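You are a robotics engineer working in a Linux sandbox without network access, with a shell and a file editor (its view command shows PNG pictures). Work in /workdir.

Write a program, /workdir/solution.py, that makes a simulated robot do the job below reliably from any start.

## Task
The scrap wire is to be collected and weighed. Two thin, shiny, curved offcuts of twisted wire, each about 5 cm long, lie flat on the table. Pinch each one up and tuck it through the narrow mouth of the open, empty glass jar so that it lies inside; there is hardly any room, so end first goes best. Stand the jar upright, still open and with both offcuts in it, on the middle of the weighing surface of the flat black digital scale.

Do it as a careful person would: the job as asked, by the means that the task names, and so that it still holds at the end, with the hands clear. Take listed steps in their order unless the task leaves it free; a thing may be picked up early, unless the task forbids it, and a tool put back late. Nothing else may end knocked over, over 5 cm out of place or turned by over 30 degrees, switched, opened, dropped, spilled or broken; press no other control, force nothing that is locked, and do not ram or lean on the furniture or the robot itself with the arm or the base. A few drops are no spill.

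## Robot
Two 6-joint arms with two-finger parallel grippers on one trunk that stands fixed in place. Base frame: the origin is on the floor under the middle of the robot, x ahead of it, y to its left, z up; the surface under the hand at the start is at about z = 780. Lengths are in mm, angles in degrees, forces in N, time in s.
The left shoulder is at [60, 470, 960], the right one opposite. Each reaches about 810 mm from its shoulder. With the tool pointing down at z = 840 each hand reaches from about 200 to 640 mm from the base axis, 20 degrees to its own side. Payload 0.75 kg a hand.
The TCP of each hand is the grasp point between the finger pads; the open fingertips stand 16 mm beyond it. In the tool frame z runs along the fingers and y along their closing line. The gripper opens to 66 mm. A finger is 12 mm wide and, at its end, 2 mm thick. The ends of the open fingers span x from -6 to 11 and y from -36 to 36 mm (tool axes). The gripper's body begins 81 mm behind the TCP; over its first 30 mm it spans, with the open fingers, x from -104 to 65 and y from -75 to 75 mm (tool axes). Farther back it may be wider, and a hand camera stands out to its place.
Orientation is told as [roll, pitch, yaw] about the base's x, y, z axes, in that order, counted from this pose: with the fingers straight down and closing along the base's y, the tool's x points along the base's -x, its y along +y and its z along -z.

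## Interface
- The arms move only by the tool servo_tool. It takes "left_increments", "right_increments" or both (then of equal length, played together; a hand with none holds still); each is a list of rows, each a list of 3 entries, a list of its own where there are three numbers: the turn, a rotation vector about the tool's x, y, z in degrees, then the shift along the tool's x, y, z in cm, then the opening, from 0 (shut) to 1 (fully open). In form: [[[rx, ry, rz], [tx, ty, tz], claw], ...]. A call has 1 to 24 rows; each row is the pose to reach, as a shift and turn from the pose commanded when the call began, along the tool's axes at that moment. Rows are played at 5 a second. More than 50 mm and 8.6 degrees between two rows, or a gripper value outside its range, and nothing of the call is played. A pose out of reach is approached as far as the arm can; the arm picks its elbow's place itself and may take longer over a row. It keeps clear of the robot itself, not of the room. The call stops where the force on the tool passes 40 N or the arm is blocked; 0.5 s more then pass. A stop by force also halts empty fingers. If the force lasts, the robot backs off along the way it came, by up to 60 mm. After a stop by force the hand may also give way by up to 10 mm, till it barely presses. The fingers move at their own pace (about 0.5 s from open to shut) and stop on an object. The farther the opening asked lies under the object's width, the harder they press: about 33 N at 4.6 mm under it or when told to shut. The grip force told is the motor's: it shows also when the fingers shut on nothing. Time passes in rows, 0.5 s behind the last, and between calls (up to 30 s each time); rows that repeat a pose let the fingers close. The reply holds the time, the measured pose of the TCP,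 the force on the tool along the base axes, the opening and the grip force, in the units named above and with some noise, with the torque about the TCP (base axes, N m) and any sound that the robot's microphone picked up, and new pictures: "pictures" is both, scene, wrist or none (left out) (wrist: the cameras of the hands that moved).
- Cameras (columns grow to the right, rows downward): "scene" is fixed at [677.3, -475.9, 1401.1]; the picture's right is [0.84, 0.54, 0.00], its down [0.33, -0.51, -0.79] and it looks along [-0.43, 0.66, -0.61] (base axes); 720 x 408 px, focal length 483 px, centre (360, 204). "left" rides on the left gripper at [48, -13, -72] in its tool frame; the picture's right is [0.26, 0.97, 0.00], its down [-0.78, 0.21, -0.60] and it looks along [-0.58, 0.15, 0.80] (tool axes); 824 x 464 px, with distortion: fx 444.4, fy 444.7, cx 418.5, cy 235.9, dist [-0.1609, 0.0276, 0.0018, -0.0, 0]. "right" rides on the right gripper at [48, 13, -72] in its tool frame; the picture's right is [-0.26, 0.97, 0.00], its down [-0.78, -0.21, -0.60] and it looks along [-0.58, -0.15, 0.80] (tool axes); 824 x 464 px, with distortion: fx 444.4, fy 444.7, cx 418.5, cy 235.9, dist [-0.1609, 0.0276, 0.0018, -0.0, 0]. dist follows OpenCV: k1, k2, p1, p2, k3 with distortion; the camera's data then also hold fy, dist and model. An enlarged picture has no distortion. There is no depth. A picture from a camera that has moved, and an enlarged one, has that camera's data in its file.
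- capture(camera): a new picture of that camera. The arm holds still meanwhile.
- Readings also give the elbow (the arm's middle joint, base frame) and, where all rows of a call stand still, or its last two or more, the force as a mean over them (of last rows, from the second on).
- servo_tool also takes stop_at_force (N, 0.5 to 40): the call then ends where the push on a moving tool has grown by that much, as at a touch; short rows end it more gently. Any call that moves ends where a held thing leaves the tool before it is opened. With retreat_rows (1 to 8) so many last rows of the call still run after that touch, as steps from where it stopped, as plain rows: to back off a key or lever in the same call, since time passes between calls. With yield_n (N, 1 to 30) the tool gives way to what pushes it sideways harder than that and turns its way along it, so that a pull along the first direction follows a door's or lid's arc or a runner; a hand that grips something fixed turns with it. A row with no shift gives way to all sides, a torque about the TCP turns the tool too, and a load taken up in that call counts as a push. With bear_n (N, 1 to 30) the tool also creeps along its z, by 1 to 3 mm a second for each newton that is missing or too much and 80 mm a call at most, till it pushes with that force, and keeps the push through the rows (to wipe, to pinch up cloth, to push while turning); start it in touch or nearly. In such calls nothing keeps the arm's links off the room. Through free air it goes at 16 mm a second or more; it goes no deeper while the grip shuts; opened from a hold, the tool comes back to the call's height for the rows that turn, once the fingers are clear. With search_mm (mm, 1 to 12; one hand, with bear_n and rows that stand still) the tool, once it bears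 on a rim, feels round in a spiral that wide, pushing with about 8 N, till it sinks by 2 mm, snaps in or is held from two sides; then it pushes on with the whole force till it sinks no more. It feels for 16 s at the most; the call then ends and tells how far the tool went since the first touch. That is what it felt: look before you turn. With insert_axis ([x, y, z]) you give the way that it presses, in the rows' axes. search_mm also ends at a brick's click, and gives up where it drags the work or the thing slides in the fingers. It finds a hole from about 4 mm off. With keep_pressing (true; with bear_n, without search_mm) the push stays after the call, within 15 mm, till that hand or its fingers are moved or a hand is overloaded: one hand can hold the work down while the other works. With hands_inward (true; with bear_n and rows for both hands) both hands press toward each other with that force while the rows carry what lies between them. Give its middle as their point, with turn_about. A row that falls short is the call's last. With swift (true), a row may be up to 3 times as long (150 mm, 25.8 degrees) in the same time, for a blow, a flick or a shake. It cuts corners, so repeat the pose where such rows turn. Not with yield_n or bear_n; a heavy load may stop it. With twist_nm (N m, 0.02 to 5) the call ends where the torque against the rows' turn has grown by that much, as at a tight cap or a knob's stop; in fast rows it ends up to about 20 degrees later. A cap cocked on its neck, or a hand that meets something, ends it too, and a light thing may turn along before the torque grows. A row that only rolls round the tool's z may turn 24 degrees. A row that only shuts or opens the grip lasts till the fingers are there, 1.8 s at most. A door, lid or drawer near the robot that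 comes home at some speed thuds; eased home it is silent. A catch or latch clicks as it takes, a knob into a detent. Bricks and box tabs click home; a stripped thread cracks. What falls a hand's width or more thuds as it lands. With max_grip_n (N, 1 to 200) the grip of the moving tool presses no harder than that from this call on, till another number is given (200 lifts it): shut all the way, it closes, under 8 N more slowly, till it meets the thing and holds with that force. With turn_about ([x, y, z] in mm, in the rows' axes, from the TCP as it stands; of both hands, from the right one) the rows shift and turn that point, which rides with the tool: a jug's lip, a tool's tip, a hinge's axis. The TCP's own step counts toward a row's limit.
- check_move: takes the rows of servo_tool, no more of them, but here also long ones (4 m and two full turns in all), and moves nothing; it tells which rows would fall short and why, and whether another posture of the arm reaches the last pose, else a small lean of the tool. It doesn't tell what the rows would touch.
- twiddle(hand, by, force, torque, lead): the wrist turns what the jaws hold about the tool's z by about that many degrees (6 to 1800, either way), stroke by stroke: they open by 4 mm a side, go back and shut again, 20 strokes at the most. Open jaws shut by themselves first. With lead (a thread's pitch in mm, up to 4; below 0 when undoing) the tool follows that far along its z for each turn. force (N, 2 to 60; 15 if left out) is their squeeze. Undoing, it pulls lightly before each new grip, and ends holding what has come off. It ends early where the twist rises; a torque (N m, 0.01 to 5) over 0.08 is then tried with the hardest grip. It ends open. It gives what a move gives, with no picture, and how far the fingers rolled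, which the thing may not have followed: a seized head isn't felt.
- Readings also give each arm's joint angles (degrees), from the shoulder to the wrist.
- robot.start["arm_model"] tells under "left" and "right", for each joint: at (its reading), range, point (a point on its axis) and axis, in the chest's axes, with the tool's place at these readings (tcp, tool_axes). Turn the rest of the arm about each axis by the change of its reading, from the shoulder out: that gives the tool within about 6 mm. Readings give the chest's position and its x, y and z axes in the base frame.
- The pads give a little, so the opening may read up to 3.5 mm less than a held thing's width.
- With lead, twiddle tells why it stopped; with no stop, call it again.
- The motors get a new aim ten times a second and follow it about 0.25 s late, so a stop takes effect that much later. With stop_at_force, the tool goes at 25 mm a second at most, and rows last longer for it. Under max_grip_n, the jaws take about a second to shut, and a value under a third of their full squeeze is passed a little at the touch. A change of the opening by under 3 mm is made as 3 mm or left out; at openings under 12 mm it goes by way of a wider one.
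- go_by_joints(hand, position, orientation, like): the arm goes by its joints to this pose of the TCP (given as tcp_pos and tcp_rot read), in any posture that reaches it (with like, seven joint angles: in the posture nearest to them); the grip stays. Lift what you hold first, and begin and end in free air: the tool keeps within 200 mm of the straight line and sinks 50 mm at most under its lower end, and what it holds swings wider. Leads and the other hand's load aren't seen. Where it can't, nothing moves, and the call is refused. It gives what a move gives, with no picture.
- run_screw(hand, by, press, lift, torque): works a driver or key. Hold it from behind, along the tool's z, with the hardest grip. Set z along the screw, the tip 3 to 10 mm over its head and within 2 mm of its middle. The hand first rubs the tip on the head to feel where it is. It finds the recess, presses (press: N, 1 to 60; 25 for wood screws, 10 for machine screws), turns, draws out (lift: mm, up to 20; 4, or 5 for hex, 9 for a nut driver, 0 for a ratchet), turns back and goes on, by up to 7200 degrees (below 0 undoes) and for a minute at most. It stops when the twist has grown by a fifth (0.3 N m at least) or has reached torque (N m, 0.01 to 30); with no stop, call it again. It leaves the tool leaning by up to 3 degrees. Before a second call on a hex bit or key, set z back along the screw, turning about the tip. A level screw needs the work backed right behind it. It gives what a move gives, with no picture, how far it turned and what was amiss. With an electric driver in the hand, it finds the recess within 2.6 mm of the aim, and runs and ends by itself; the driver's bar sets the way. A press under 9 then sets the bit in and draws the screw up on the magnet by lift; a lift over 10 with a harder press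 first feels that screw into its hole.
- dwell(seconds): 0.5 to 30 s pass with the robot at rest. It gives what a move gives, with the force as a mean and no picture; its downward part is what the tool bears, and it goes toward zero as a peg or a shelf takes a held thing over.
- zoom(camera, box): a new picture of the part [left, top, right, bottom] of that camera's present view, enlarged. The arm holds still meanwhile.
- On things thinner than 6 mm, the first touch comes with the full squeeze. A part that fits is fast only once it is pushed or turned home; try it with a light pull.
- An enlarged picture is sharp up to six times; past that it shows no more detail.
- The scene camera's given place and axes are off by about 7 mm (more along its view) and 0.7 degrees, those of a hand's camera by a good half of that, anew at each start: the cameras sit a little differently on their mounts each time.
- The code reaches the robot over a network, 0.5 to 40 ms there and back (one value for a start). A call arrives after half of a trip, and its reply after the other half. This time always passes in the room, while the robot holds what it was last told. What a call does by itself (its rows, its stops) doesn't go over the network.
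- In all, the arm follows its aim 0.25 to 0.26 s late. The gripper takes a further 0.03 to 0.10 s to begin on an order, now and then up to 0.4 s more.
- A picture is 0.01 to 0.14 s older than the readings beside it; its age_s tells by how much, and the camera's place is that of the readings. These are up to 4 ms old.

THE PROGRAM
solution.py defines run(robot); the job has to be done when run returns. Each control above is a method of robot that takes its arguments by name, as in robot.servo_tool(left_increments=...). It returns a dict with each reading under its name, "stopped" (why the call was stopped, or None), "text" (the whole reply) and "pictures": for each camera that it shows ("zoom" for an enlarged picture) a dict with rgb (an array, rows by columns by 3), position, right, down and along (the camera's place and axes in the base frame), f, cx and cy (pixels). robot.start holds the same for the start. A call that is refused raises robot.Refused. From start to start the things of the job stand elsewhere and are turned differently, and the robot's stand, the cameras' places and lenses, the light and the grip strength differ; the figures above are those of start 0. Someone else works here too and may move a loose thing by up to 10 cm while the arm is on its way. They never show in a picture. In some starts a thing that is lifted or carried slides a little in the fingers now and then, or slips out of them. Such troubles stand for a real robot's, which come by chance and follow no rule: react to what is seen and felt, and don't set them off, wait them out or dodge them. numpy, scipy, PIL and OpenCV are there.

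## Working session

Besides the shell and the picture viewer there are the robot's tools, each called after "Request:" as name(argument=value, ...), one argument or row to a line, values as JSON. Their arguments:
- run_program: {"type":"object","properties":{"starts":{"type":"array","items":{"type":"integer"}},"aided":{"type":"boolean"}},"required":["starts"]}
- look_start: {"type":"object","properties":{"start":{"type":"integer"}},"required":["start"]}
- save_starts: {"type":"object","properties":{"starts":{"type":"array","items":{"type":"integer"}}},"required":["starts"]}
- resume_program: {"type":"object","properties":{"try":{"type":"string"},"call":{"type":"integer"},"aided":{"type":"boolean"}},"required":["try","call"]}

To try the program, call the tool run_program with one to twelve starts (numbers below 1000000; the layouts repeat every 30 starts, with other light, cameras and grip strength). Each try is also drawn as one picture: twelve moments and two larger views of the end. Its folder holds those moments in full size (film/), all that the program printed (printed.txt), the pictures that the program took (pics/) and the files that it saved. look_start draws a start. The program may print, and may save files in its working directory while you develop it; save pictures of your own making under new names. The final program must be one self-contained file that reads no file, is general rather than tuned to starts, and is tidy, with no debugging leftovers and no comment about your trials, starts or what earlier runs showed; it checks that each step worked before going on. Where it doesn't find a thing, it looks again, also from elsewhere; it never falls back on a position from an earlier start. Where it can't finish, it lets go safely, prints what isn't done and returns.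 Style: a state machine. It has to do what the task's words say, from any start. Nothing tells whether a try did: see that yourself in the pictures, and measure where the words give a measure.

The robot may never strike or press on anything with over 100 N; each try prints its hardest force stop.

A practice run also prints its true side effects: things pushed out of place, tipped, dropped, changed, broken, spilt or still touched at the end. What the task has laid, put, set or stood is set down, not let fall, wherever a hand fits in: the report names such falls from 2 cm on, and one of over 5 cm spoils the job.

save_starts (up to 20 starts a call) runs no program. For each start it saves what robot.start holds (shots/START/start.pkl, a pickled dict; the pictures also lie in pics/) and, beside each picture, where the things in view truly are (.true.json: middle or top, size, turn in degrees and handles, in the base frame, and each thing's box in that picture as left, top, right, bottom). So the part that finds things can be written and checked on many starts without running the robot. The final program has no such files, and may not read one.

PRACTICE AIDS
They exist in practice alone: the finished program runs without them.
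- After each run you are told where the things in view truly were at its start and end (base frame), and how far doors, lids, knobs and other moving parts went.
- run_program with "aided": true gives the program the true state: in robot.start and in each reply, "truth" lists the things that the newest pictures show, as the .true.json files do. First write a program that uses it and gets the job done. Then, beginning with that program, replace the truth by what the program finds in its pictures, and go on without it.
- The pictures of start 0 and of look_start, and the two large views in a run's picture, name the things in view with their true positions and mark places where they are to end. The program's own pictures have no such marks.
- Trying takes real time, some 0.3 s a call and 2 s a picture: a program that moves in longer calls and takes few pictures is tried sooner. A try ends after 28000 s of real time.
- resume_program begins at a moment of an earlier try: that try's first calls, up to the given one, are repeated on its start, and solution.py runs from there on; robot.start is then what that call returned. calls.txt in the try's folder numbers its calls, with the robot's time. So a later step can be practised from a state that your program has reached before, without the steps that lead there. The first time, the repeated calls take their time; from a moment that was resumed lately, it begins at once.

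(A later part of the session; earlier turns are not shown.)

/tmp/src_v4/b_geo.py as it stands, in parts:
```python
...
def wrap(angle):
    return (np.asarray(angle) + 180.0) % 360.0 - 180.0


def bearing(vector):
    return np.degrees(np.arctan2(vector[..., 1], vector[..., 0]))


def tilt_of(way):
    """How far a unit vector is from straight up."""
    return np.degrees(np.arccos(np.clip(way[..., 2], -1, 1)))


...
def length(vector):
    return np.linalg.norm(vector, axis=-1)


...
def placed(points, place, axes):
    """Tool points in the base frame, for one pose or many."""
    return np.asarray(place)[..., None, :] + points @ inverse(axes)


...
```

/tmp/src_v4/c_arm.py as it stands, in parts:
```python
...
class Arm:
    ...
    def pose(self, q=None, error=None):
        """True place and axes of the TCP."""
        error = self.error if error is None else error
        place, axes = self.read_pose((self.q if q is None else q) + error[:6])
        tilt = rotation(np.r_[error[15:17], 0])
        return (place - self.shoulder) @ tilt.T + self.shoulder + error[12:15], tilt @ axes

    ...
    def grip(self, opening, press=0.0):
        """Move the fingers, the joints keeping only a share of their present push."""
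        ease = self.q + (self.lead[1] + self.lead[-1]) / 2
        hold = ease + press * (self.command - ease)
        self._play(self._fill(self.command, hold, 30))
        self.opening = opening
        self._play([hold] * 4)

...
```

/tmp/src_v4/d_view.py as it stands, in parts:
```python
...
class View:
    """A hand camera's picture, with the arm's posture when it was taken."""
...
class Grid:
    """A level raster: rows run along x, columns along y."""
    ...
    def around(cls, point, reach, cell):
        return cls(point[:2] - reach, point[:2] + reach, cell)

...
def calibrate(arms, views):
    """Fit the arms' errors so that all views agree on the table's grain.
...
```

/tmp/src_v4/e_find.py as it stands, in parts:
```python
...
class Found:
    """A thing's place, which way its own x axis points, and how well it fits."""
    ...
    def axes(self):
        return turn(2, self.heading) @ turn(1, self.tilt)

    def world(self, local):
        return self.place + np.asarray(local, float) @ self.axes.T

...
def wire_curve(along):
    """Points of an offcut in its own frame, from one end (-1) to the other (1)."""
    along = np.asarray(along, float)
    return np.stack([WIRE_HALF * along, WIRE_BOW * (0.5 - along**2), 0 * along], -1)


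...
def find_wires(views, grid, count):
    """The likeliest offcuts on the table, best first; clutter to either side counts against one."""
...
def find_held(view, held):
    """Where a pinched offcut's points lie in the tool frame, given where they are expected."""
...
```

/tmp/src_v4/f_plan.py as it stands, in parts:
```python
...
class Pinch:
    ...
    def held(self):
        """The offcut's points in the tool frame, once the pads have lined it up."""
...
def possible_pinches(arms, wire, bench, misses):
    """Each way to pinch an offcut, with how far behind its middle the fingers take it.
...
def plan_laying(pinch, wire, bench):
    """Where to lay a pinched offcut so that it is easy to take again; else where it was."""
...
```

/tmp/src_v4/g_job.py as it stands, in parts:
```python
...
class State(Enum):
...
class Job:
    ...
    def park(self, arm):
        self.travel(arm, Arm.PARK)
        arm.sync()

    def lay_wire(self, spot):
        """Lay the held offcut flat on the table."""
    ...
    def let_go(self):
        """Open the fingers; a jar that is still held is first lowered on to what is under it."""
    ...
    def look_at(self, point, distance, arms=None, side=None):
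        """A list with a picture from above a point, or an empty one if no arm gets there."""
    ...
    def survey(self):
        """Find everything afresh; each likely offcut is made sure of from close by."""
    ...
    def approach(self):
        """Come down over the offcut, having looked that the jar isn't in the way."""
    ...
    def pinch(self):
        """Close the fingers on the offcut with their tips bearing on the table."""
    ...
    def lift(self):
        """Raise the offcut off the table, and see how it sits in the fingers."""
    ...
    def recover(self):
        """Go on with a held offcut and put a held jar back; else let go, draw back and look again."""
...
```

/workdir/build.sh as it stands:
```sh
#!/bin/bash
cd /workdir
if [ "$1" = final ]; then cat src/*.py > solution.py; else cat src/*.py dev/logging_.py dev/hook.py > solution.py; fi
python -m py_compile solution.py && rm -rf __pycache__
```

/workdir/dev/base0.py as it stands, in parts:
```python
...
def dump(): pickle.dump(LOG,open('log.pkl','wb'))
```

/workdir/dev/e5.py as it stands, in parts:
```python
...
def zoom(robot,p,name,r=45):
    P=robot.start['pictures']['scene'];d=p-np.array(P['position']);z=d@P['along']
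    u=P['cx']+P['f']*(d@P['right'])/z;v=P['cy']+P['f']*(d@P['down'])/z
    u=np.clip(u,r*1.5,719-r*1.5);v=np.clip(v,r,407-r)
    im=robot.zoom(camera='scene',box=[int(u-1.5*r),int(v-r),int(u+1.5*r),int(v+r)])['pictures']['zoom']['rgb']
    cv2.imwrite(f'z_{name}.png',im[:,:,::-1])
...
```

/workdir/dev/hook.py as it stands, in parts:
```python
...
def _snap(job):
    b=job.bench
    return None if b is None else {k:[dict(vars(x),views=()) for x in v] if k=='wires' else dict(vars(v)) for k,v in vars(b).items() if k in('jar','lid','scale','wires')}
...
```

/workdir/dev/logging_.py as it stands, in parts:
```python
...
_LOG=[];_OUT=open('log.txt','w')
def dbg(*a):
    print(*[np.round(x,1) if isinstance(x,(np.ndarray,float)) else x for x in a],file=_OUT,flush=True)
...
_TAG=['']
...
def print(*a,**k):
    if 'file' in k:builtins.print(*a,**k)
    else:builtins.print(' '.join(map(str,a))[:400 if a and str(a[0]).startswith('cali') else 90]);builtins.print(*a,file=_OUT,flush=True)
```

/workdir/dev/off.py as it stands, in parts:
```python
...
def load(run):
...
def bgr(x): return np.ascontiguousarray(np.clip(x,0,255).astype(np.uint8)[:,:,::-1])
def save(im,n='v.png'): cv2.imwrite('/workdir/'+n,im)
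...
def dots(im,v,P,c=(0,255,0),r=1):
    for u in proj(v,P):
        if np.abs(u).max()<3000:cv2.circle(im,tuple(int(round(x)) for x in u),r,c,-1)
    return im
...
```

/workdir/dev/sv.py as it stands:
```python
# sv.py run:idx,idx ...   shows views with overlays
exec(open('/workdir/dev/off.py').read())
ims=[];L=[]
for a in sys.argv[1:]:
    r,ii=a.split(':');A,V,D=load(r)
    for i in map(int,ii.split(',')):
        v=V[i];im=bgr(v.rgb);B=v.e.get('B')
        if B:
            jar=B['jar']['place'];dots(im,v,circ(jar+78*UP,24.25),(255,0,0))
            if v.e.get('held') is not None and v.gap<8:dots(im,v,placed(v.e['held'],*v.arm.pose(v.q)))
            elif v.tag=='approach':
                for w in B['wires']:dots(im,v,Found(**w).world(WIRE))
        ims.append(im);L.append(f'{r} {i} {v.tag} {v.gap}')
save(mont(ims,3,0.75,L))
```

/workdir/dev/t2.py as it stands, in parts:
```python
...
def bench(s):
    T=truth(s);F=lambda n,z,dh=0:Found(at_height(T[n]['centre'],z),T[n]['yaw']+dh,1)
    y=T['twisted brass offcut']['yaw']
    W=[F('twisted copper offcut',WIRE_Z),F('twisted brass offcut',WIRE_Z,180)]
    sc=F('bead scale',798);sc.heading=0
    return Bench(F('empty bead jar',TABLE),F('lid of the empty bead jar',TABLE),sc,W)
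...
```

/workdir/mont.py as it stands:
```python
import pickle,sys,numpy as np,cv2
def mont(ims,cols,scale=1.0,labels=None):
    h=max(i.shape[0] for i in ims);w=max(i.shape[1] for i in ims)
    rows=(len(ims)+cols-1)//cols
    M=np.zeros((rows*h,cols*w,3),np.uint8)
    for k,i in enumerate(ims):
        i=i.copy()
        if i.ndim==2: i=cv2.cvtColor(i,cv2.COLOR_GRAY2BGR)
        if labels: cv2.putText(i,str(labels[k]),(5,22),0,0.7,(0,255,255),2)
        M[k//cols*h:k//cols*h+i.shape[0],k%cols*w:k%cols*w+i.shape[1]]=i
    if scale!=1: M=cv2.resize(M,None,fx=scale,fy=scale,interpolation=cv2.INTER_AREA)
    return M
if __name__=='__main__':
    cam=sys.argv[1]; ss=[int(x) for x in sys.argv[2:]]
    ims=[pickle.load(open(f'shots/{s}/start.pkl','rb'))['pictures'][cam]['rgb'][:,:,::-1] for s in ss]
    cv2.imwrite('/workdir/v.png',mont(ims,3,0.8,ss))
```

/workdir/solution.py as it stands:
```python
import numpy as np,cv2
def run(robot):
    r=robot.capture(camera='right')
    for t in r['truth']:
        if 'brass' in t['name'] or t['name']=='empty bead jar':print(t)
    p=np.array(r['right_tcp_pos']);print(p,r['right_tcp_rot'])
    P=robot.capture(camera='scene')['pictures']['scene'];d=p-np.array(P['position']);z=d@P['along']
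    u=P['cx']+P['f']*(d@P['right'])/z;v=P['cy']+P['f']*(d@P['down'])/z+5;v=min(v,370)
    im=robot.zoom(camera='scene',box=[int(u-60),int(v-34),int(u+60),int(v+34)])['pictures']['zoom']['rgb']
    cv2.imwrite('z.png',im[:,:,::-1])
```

```bash
cd /workdir; python dev/sv.py 016_start115:19,20,21,22; ls shots | head -50; python - <<'E'
import json,glob
f=sorted(glob.glob('shots/0/pics/*.true.json')+glob.glob('shots/0/*.true.json'));print(f)
print(open(f[0]).read()[:3000])
E
```

```text
0
1
10
11
12
13
14
15
16
17
18
19
2
20
21
22
23
24
25
26
27
28
29
3
30
31
32
33
34
35
36
37
38
39
4
5
6
7
8
9
['shots/0/pics/000_left.true.json', 'shots/0/pics/000_right.true.json', 'shots/0/pics/000_scene.true.json']
{"time_s": 0.0, "things": [{"name": "twisted copper offcut", "centre": [507.0, -66.0, 781.0], "size": [49.0, 18.0, 4.0], "yaw": -25.0, "tilt": 0, "foot_top_z": [779.0, 784.0]}, {"name": "empty bead jar", "centre": [509.0, 105.0, 826.0], "size": [62.0, 62.0, 93.0], "yaw": 4.0, "tilt": 0, "foot_top_z": [780.0, 873.0], "box": [253, 153, 328, 250]}, {"name": "twisted brass offcut", "centre": [340.0, 38.0, 781.0], "size": [49.0, 18.0, 4.0], "yaw": 6.0, "tilt": 0, "foot_top_z": [779.0, 784.0], "box": [229, -25, 253, 30]}, {"name": "bead scale pan", "top": [438.0, 250.0, 798.0], "size": [146.0, 140.0], "yaw": -90.0}, {"name": "lid of the empty bead jar", "centre": [320.0, -100.0, 787.0], "size": [53.0, 52.0, 15.0], "yaw": -90.0, "tilt": 0, "foot_top_z": [780.0, 795.0], "box": [76, -19, 117, -4]}, {"name": "bead scale tare button", "centre": [334.0, 195.0, 799.0], "handles": [[334.0, 195.0, 801.0]], "moves": "slides", "axis": [0.0, 0.0, -1.0], "now": -0.0, "shut_open": [0.0, 2.0], "box": [407, 24, 429, 45]}, {"name": "bead scale", "centre": [420.0, 250.0, 789.0], "size": [170.0, 220.0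, 18.0], "yaw": -90.0, "tilt": 0, "foot_top_z": [780.0, 798.0], "box": [352, 3, 575, 237]}, {"name": "coiler crank", "centre": [605.0, 312.0, 899.0], "handles": [[605.0, 290.0, 910.0]], "moves": "turns", "axis": [0.0, -1.0, 0.0], "pivot": [605.0, 400.0, 865.0], "now": 0.0, "shut_open": [0.0, 360.0], "box": [432, 318, 548, 367]}, {"name": "tree pendant in its resin mould", "centre": [605.0, -45.0, 786.0], "size": [48.0, 48.0, 12.0], "yaw": -90.0, "tilt": 0, "foot_top_z": [780.0, 792.0]}]}
```

View /workdir/v.png

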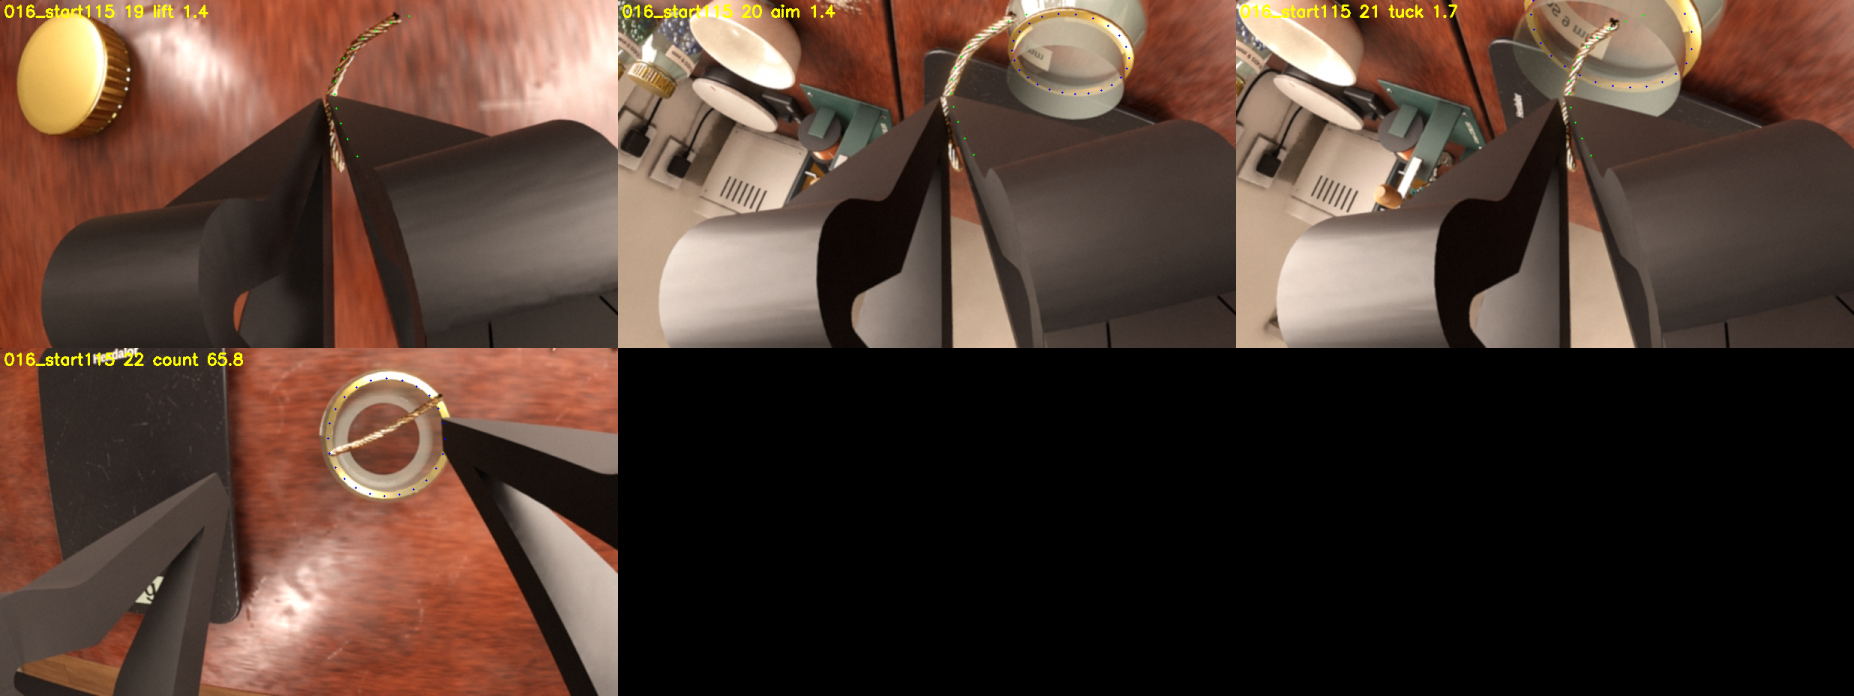

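```bash
cd /workdir; cat > dev/x_roll.py <<'E'

_TR=[None]
_cap=None
def run(robot):
    job=Job(robot);R=[]
    def look(self):
        r=self.robot.capture(camera=self.side);v=View(self,r['pictures'][self.side])
        _LOG.append(dict(side=self.side,q=v.q,gap=v.gap,picture=v.picture,error=self.error.copy(),tag=_TAG[0],truth=r.get('truth')));return v
    Arm.look=look
    rng=np.random.default_rng(int(abs(sum(robot.start['left_tcp_pos'])*1000)))
    try:
        job.calibrate();job.survey();k=0
        for n in range(44):
            try:
                if not job.bench.wires:job.survey();continue
                b=job.bench;wire=b.wires[(n//11)%len(b.wires)]
                lean=(10,20,25,30,35,15)[k%6];beh=rng.choice([0.25,0.45,0.45,0.65,0.0])
                ways=[(p,bh) for p,bh in possible_pinches(job.arms,wire,b,()) if bh>=0]
                p,bh=min(ways,key=lambda w:w[0].cost+abs(tilt_of(-w[0].axes[:,2])-lean)/2+8*abs(w[1]-beh))
                job.grip,job.wire=p,wire
                s=job.approach()
                if s is not State.PINCH:job.survey();continue
                i0=len(_LOG)-1;w0=dict(vars(wire),views=())
                job.pinch();s=job.lift();k+=1
                if s is not State.AIM:
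                    R.append(dict(miss=True,along=p.along,axes=p.axes,behind=bh));job.recover();job.survey();continue
                P=robot.start['pictures']['scene'];pl,ax=job.arm.pose();d=pl+ax@TIP-np.array(P['position']);z=d@P['along'];r=34
                u=P['cx']+P['f']*(d@P['right'])/z;v=P['cy']+P['f']*(d@P['down'])/z
                u=np.clip(u,r*1.76,719-r*1.76);v=np.clip(v,r,407-r)
                zp=robot.zoom(camera='scene',box=[int(u-1.76*r),int(v-r),int(u+1.76*r),int(v+r)])
                R.append(dict(miss=False,along=p.along,axes=p.axes,behind=bh,i0=i0,i=len(_LOG)-1,wire=w0,plan=p.held(),held=job.held,zoom=zp['pictures']['zoom'],ztruth=zp.get('truth')))
                spot=plan_laying(p,wire,b) if n%11==0 else wire
                job.lay_wire(spot)
                view=job.arm.look();R[-1]['i1']=len(_LOG)-1
                job.arm.grip(LOOK_GAP)
                close=job.look_at(spot.place,200)
                seen,=find_wires(close,Grid.around(spot.place,50,0.8),1)
                if seen.score>WIRE_SURE:wire.place,wire.heading,wire.views=seen.place,seen.heading,tuple(close)
                else:job.survey()
            except Blocked as e:
                dbg('blocked',e);job.let_go();job.park(job.arm);job.survey()
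    except Exception:dbg(traceback.format_exc());raise
    finally:
        print(len(R),'pinches');dump(robot,errors=[a.error for a in job.arms],B=_snap(job),R=R)
E
./build.sh; cat dev/x_roll.py >> solution.py; python -m py_compile solution.py; df -h /workdir | tail -1; du -sh runs
```

```text
/dev/vda        252G   11G   72G  13% /
7.3G	runs
```

Request:
run_program(
  starts=[115,103,0],
  aided=true,
)

```text
start 115: the program ran to its end; ended at 1484 s after 1044 calls; force stops 1, the hardest at 40 N; side effects: none; picture: runs/021_start115/film.png
truly, at the start (base frame, mm): twisted copper offcut middle [508.0, -110.0, 781.0], turned -88.0 degrees; empty bead jar middle [443.0, 17.0, 826.0], turned 131.0 degrees; twisted brass offcut middle [440.0, -178.0, 781.0], turned -111.0 degrees; bead scale pan top [438.0, 200.0, 798.0], turned -90.0 degrees; lid of the empty bead jar middle [320.0, -150.0, 787.0], turned -90.0 degrees; bead scale tare button middle [334.0, 145.0, 799.0], slid to -0.0 (shut 0.0, open 2.0); bead scale middle [420.0, 200.0, 789.0], turned -90.0 degrees; tree pendant in its resin mould middle [605.0, -95.0, 786.0], turned -90.0 degrees; coiler crank middle [605.0, 262.0, 899.0], turned to 0.0 degrees (shut 0.0, open 360.0); lacy copper tree middle [651.0, -339.0, 846.0], turned -90.0 degrees; pliers middle [671.0, -18.0, 788.0], turned 0.0 degrees
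truly, at the end (base frame, mm): twisted copper offcut middle [297.0, -49.0, 781.0], turned 73.0 degrees; empty bead jar middle [443.0, 17.0, 826.0], turned 131.0 degrees; twisted brass offcut middle [434.0, -177.0, 781.0], turned -161.0 degrees; bead scale pan top [438.0, 200.0, 798.0], turned -90.0 degrees; lid of the empty bead jar middle [320.0, -150.0, 787.0], turned -90.0 degrees; tree pendant in its resin mould middle [605.0, -95.0, 786.0], turned -90.0 degrees; pliers middle [671.0, -18.0, 788.0], turned 0.0 degrees; bead scale tare button middle [334.0, 145.0, 799.0], slid to -0.0 (shut 0.0, open 2.0); coiler crank middle [605.0, 262.0, 899.0], turned to 0.0 degrees (shut 0.0, open 360.0); dusting brush middle [605.0, 630.0, 788.0], turned -90.0 degrees; bead scale middle [420.0, 200.0, 789.0], turned -90.0 degrees; coiler reel middle [678.0, 350.0, 820.0], turned to 0.0 degrees (shut 0.0, open 360.0); turquoise sapling set in fresh resin middle [688.0, 519.0, 830.0], turned -90.0 degrees
truly, parts that move: bead scale tare button slides from 0 (shut) to 2 (open) mm: -0 at the start, -0 to -0 on the way, -0 at the end; coiler crank turns from 0 (shut) to 360 (open) degrees: 0 at the start, 0 to 0 on the way, 0 at the end; coiler reel turns from 0 (shut) to 360 (open) degrees: 0 at the start, 0 to 0 on the way, 0 at the end; turntable switch slides from 0 (shut) to 16 (open) mm: 0 at the start, 0 to 0 on the way, 0 at the end; turntable plate turns from 0 (shut) to 360 (open) degrees: 0 at the start, 0 to 0 on the way, 0 at the end
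43 pinches

start 103: the program ran to its end; ended at 1362 s after 991 calls; force stops 0; side effects: none; picture: runs/021_start103/film.png
truly, at the start (base frame, mm): twisted copper offcut middle [457.0, -65.0, 781.0], turned 105.0 degrees; empty bead jar middle [515.0, 81.0, 826.0], turned 127.0 degrees; twisted brass offcut middle [310.0, 66.0, 781.0], turned 50.0 degrees; bead scale pan top [438.0, 250.0, 798.0], turned -90.0 degrees; lid of the empty bead jar middle [320.0, -100.0, 787.0], turned -90.0 degrees; bead scale tare button middle [334.0, 195.0, 799.0], slid to -0.0 (shut 0.0, open 2.0); bead scale middle [420.0, 250.0, 789.0], turned -90.0 degrees; coiler crank middle [605.0, 312.0, 899.0], turned to 0.0 degrees (shut 0.0, open 360.0); tree pendant in its resin mould middle [605.0, -45.0, 786.0], turned -90.0 degrees
truly, at the end (base frame, mm): twisted copper offcut middle [427.0, -96.0, 781.0], turned 80.0 degrees; empty bead jar middle [515.0, 81.0, 826.0], turned 127.0 degrees; twisted brass offcut middle [300.0, 65.0, 781.0], turned -143.0 degrees; bead scale pan top [438.0, 250.0, 798.0], turned -90.0 degrees; bead scale tare button middle [334.0, 195.0, 799.0], slid to -0.0 (shut 0.0, open 2.0); lid of the empty bead jar middle [320.0, -100.0, 787.0], turned -90.0 degrees; bead scale middle [420.0, 250.0, 789.0], turned -90.0 degrees; tree pendant in its resin mould middle [605.0, -45.0, 786.0], turned -90.0 degrees; trailing bead plant middle [603.0, -397.0, 837.0], turned -90.0 degrees; pliers middle [671.0, 32.0, 788.0], turned 0.0 degrees; flat copper tree middle [608.0, -511.0, 821.0], turned -90.0 degrees; little copper tree middle [611.0, -603.0, 820.0], turned -90.0 degrees; mixed chip tree middle [710.0, -417.0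, 843.0], turned -90.0 degrees; small bead plant middle [592.0, -685.0, 815.0], turned -90.0 degrees; lime bead wisteria middle [712.0, -544.0, 850.0], turned -90.0 degrees; lacy copper tree middle [651.0, -289.0, 846.0], turned -90.0 degrees
truly, parts that move: bead scale tare button slides from 0 (shut) to 2 (open) mm: -0 at the start, -0 to -0 on the way, -0 at the end; coiler crank turns from 0 (shut) to 360 (open) degrees: 0 at the start, 0 to 0 on the way, 0 at the end; coiler reel turns from 0 (shut) to 360 (open) degrees: 0 at the start, 0 to 0 on the way, 0 at the end; turntable switch slides from 0 (shut) to 16 (open) mm: 0 at the start, 0 to 0 on the way, 0 at the end
44 pinches

start 0: the program ran to its end; ended at 1453 s after 1002 calls; force stops 0; side effects: none; picture: runs/021_start0/film.png
truly, at the start (base frame, mm): twisted copper offcut middle [507.0, -66.0, 781.0], turned -25.0 degrees; empty bead jar middle [509.0, 105.0, 826.0], turned 4.0 degrees; twisted brass offcut middle [340.0, 38.0, 781.0], turned 6.0 degrees; bead scale pan top [438.0, 250.0, 798.0], turned -90.0 degrees; lid of the empty bead jar middle [320.0, -100.0, 787.0], turned -90.0 degrees; bead scale tare button middle [334.0, 195.0, 799.0], slid to -0.0 (shut 0.0, open 2.0); bead scale middle [420.0, 250.0, 789.0], turned -90.0 degrees; coiler crank middle [605.0, 312.0, 899.0], turned to 0.0 degrees (shut 0.0, open 360.0); tree pendant in its resin mould middle [605.0, -45.0, 786.0], turned -90.0 degrees
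truly, at the end (base frame, mm): twisted copper offcut middle [466.0, -62.0, 781.0], turned 26.0 degrees; empty bead jar middle [509.0, 105.0, 826.0], turned 4.0 degrees; twisted brass offcut middle [292.0, -18.0, 781.0], turned -145.0 degrees; bead scale pan top [438.0, 250.0, 798.0], turned -90.0 degrees; lid of the empty bead jar middle [320.0, -100.0, 787.0], turned -90.0 degrees; tree pendant in its resin mould middle [605.0, -45.0, 786.0], turned -90.0 degrees; pliers middle [671.0, 32.0, 788.0], turned 0.0 degrees; half-twisted copper tree middle [710.0, -55.0, 845.0], turned -90.0 degrees; bead scale tare button middle [334.0, 195.0, 799.0], slid to -0.0 (shut 0.0, open 2.0); bead scale middle [420.0, 250.0, 789.0], turned -90.0 degrees; coiler crank middle [605.0, 312.0, 899.0], turned to 0.0 degrees (shut 0.0, open 360.0); bead dish middle [700.0, 200.0, 806.0], turned -90.0 degrees; coiler reel middle [678.0, 400.0, 820.0], turned to 0.0 degrees (shut 0.0, open 360.0); dusting brush middle [605.0, 680.0, 788.0], turned -90.0 degrees; turquoise sapling set in fresh resin middle [688.0, 568.0, 830.0], turned -90.0 degrees
truly, parts that move: bead scale tare button slides from 0 (shut) to 2 (open) mm: -0 at the start, -0 to -0 on the way, -0 at the end; coiler crank turns from 0 (shut) to 360 (open) degrees: 0 at the start, 0 to 0 on the way, 0 at the end; coiler reel turns from 0 (shut) to 360 (open) degrees: 0 at the start, 0 to 0 on the way, 0 at the end; turntable switch slides from 0 (shut) to 16 (open) mm: 0 at the start, 0 to 0 on the way, 0 at the end
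44 pinches
```

```bash
cd /workdir; cat > dev/t26.py <<'E'
exec(open('/workdir/dev/off.py').read())
rows=[]
for run in sys.argv[1:]:
    A,V,D=load(run)
    for r in D['R']:
        ax=r['axes'];lean=tilt_of(-ax[:,2])
        tangent=bearing(wire_curve(r['along']+0.01)-wire_curve(r['along']-0.01));skew=wrap(2*(bearing(ax[:,1])-90-tangent))/2
        rl=int(ax[2,0]>0);cl=np.degrees(np.arcsin(ax[2,1]))
        if r['miss']:rows.append((round(lean),r['behind'],rl,round(skew),round(cl),run[4:],'miss',0,0,0,0));continue
        v=V[r['i']];pl,a=v.arm.pose(v.q)
        T=[t for t in v.e['truth']['things' ] if 'offcut' in t['name']] if isinstance(v.e['truth'],dict) else [t for t in v.e['truth'] if 'offcut' in t['name']]
        T=[t for t in T if t['centre'][2]>788]
        if not T:rows.append((round(lean),r['behind'],rl,round(skew),round(cl),run[4:],'none',0,0,0,0));continue
        t=T[0];tl=min(t['tilt'],180-t['tilt'])
        rows.append((round(lean),r['behind'],rl,round(skew),round(cl),run[4:],v.arm.side[0],tl,v.gap,round(t['centre'][2]-(pl+a@TIP)[2]),t['foot_top_z'][1]-t['foot_top_z'][0]))
rows.sort(key=lambda r:(r[0],r[1]))
import itertools
for k,g in itertools.groupby(rows,key=lambda r:r[0]):
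    print('LEAN',k);print('  ',' | '.join(f"b{r[1]} r{r[2]} s{r[3]} {r[6]} T{r[7]:.0f} g{r[8]} z{r[9]}" for r in g))
E
python dev/t26.py 021_start115 021_start103 021_start0
```

```text
LEAN 10
   b0.0 r1 s0 r T1 g1.4 z1 | b0.0 r1 s0 r T1 g1.4 z1 | b0.0 r1 s0 l T2 g1.4 z1 | b0.0 r1 s0 r T1 g1.4 z1 | b0.0 r1 s0 r T1 g1.5 z1 | b0.0 r1 s0 l T0 g1.5 z1 | b0.0 r1 s0 l T1 g1.5 z1 | b0.0 r1 s-15 r T1 g1.5 z1 | b0.0 r1 s-15 r T2 g1.5 z1 | b0.0 r1 s0 r T10 g1.7 z3 | b0.25 r1 s0 r T4 g1.4 z1 | b0.25 r1 s0 r T2 g1.5 z1 | b0.45 r1 s0 miss T0 g0 z0 | b0.45 r1 s0 r T7 g1.4 z3 | b0.45 r1 s0 r T0 g1.5 z0 | b0.45 r1 s0 r T1 g1.5 z0 | b0.45 r1 s0 l T41 g1.5 z3 | b0.45 r1 s0 r T27 g1.5 z3 | b0.45 r1 s0 r T3 g3.4 z1 | b0.45 r1 s15 r T2 g1.5 z2 | b0.65 r1 s0 r T8 g1.4 z2 | b0.65 r1 s0 l T12 g1.9 z4 | b0.65 r1 s0 l T10 g1.5 z1 | b0.65 r1 s0 l T1 g1.9 z2
LEAN 15
   b0.0 r1 s0 r T0 g1.4 z0 | b0.0 r1 s0 l T1 g1.4 z0 | b0.0 r1 s0 l T1 g1.5 z0 | b0.0 r1 s-15 r T36 g1.5 z4 | b0.0 r1 s0 r T0 g1.5 z0 | b0.25 r1 s15 l T3 g1.4 z0 | b0.25 r1 s0 r T13 g1.9 z2 | b0.25 r1 s0 r T2 g1.9 z0 | b0.45 r0 s15 r T38 g1.4 z2 | b0.45 r1 s0 r T37 g1.7 z2 | b0.45 r1 s0 r T62 g1.7 z4 | b0.45 r1 s0 r T35 g1.9 z3 | b0.45 r1 s0 l T25 g1.9 z2 | b0.45 r1 s0 r T44 g1.5 z4 | b0.45 r1 s0 r T8 g1.5 z2 | b0.65 r1 s0 r T2 g1.4 z0 | b0.65 r1 s0 l T8 g1.5 z1 | b0.65 r1 s0 l T2 g1.5 z1 | b0.65 r1 s0 r T0 g1.5 z0 | b0.65 r1 s-15 l T4 g1.5 z1 | b0.65 r1 s0 r T1 g1.5 z0
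LEAN 20
   b0.0 r1 s0 r T1 g1.4 z0 | b0.0 r1 s0 r T1 g1.5 z1 | b0.0 r1 s0 l T1 g1.5 z0 | b0.0 r1 s0 r T1 g1.5 z0 | b0.0 r1 s0 r T1 g1.5 z0 | b0.0 r1 s0 r T1 g1.5 z0 | b0.25 r1 s0 r T5 g1.7 z0 | b0.25 r1 s15 l T0 g1.4 z0 | b0.25 r1 s0 r T5 g2.0 z0 | b0.25 r1 s0 r T0 g2.3 z0 | b0.25 r1 s0 r T23 g1.7 z1 | b0.45 r1 s0 r T9 g1.9 z0 | b0.45 r1 s0 r T4 g1.9 z0 | b0.45 r1 s0 l T6 g1.9 z-1 | b0.45 r1 s15 r T26 g1.5 z2 | b0.45 r1 s0 r T9 g1.7 z-1 | b0.45 r1 s0 r T12 g1.7 z1 | b0.65 r1 s0 r T4 g1.4 z0 | b0.65 r1 s0 r T0 g1.4 z0 | b0.65 r1 s0 r T1 g1.4 z0 | b0.65 r1 s0 r T0 g1.5 z0 | b0.65 r1 s0 l T1 g1.5 z-1 | b0.65 r1 s0 r T0 g1.5 z0
LEAN 25
   b0.0 r1 s0 r T0 g1.4 z-1 | b0.0 r1 s0 l T1 g1.4 z-1 | b0.0 r1 s0 r T0 g1.5 z0 | b0.0 r1 s0 r T1 g1.5 z0 | b0.0 r1 s0 l T1 g1.5 z-2 | b0.0 r1 s0 r T1 g1.5 z-1 | b0.25 r1 s0 r T5 g2.0 z-1 | b0.25 r1 s0 r T29 g1.7 z2 | b0.25 r1 s0 r T0 g2.3 z0 | b0.25 r1 s0 r T0 g1.9 z-1 | b0.25 r1 s0 r T3 g2.3 z-1 | b0.45 r1 s0 r T9 g1.4 z0 | b0.45 r1 s0 r T8 g1.4 z-1 | b0.45 r1 s0 l T9 g1.9 z0 | b0.45 r1 s0 r T2 g1.9 z0 | b0.45 r1 s-15 l T0 g1.5 z0 | b0.45 r1 s-15 r T1 g1.5 z0 | b0.45 r1 s0 r T3 g1.7 z-1 | b0.45 r1 s0 r T7 g1.7 z0 | b0.65 r1 s0 r T0 g1.4 z-1 | b0.65 r1 s0 r T1 g1.5 z0
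LEAN 30
   b0.0 r1 s15 l T23 g1.5 z1 | b0.0 r0 s0 l T1 g1.5 z-1 | b0.0 r1 s0 r T1 g1.5 z-1 | b0.25 r1 s0 r T1 g2.3 z0 | b0.25 r1 s15 r T1 g1.9 z-1 | b0.25 r1 s0 r T1 g2.1 z-1 | b0.45 r1 s0 r T8 g1.7 z-1 | b0.45 r1 s0 r T2 g1.7 z-3 | b0.45 r1 s15 r T3 g1.4 z-1 | b0.45 r1 s15 r T8 g1.7 z-3 | b0.45 r1 s15 r T1 g1.4 z-1 | b0.45 r1 s0 r T4 g1.4 z-2 | b0.45 r1 s0 r T1 g1.5 z-1 | b0.45 r1 s0 l T5 g1.9 z-1 | b0.45 r1 s0 r T3 g1.5 z0 | b0.45 r1 s0 r T2 g1.5 z-1 | b0.45 r1 s0 r T19 g1.9 z1 | b0.45 r1 s0 r T16 g1.7 z2 | b0.45 r1 s0 r T3 g1.7 z-1 | b0.45 r1 s0 r T11 g1.7 z0 | b0.65 r1 s0 r T0 g1.4 z-2
LEAN 35
   b0.0 r1 s15 r T9 g1.4 z-2 | b0.0 r1 s15 r T2 g1.4 z-2 | b0.0 r0 s15 l T1 g1.5 z-2 | b0.25 r1 s0 r T1 g1.4 z-2 | b0.25 r1 s-15 r T2 g1.9 z-1 | b0.25 r1 s0 r T1 g1.9 z-1 | b0.25 r0 s0 l T1 g2.3 z-1 | b0.45 r1 s15 r T2 g1.7 z-2 | b0.45 r1 s15 r T4 g1.7 z-2 | b0.45 r1 s15 r T5 g1.7 z-1 | b0.45 r1 s-15 r T1 g1.5 z-1 | b0.45 r0 s0 l T2 g1.5 z-1 | b0.45 r1 s15 r T5 g1.7 z-1 | b0.45 r1 s-15 r T1 g1.5 z-1 | b0.45 r1 s15 r T0 g1.7 z-2 | b0.65 r1 s0 r T0 g1.4 z-2 | b0.65 r1 s0 r T0 g1.5 z-2 | b0.65 r1 s0 r T0 g1.5 z-1 | b0.65 r1 s15 r T1 g1.5 z-1 | b0.65 r1 s-15 r T1 g1.5 z-1 | b0.65 r1 s0 r T0 g1.5 z-1
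```

```bash
cd /workdir; cat > dev/t27.py <<'E'
exec(open('/workdir/dev/off.py').read())
def things(e):
    T=e['truth'];T=T['things'] if isinstance(T,dict) else T
    return [t for t in T if 'offcut' in t['name']]
out={};ims=[];L=[]
for run in sys.argv[1:]:
    A,V,D=load(run)
    for r in D['R']:
        if r['miss']:continue
        v=V[r['i']];pl,a=v.arm.pose(v.q);w=Found(**r['wire'])
        t1=[t for t in things(v.e) if t['centre'][2]>788]
        if not t1:continue
        t1=t1[0];t0=[t for t in things(V[r['i0']].e) if t['name']==t1['name']][0]
        tl=min(t1['tilt'],180-t1['tilt'])
        if r['behind']==0.65:
            im=bgr(v.rgb);dots(im,v,placed(r['held'],pl,a));ims.append(im[:260,330:630]);L.append(f"{run[9:]} L{tilt_of(-r['axes'][:,2]):.0f} T{tl}")
        if tl>8:continue
        true=Found(w.place+np.array(t1['centre'])-t0['centre'],w.heading+t1['yaw']-t0['yaw'],1).world(WIRE)
        e=[length(placed(h,pl,a)-true).max() for h in (r['plan'],r['held'],find_held(v,r['plan']))]
        out.setdefault(r['behind'],[]).append(e+[wrap(t1['yaw']-t0['yaw'])])
for k in sorted(out):
    o=np.array(out[k]);print(k,len(o),'plan',np.percentile(o[:,0],[50,90,100]).round(1),'held',np.percentile(o[:,1],[50,90,100]).round(1),'new',np.percentile(o[:,2],[50,90,100]).round(1),'yaw',o[:,3].round())
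save(mont(ims,7,0.9,L))
E
python dev/t27.py 021_start115 021_start103 021_start0
```

```text
0.0 29 plan [3.1 4.  4.5] held [2.7 4.6 5.3] new [2.7 4.6 5.3] yaw [  4.   2.   0.  17.   2.   1.  -1.  -4.  -2.   2.  -1.   3.   2.   0.   2.   1.   1.   2.   0.  -2.  16. -17.   0.   0. -18.   0.  -1.   0.   0.]
0.25 19 plan [ 8.6  9.9 10.8] held [2.8 4.1 4.8] new [2.8 4.1 4.8] yaw [ 15. -14.  20. -16.  -7.  -4.  14.   7.   4.  11.  15.   3.  11.  14.   3.  -4.  28. -16.   5.]
0.45 33 plan [ 4.9  8.6 11.3] held [3.1 4.6 6.6] new [3.1 4.6 6.6] yaw [-13. -14.   9.   6.   9.   8.   3.   3.  -9. -14. -12. -24.  -8.  -9.   7. -15.  -6.  -7.  -9.  -8. -22.  -5.   7.  24.  -6.  -7.  -6.   9.   9.   9.  -3.   8.   6.]
0.65 23 plan [2.3 4.1 4.4] held [2.9 3.9 4.1] new [2.9 3.9 4.1] yaw [ -4.  -3.  -4.   1.   1.  -5.  -2.  -3.  -1.   1.  -4.   0.  -2.   0.   2. -14.  -1.  16.   4.   1.   0. -18.   0.]
```

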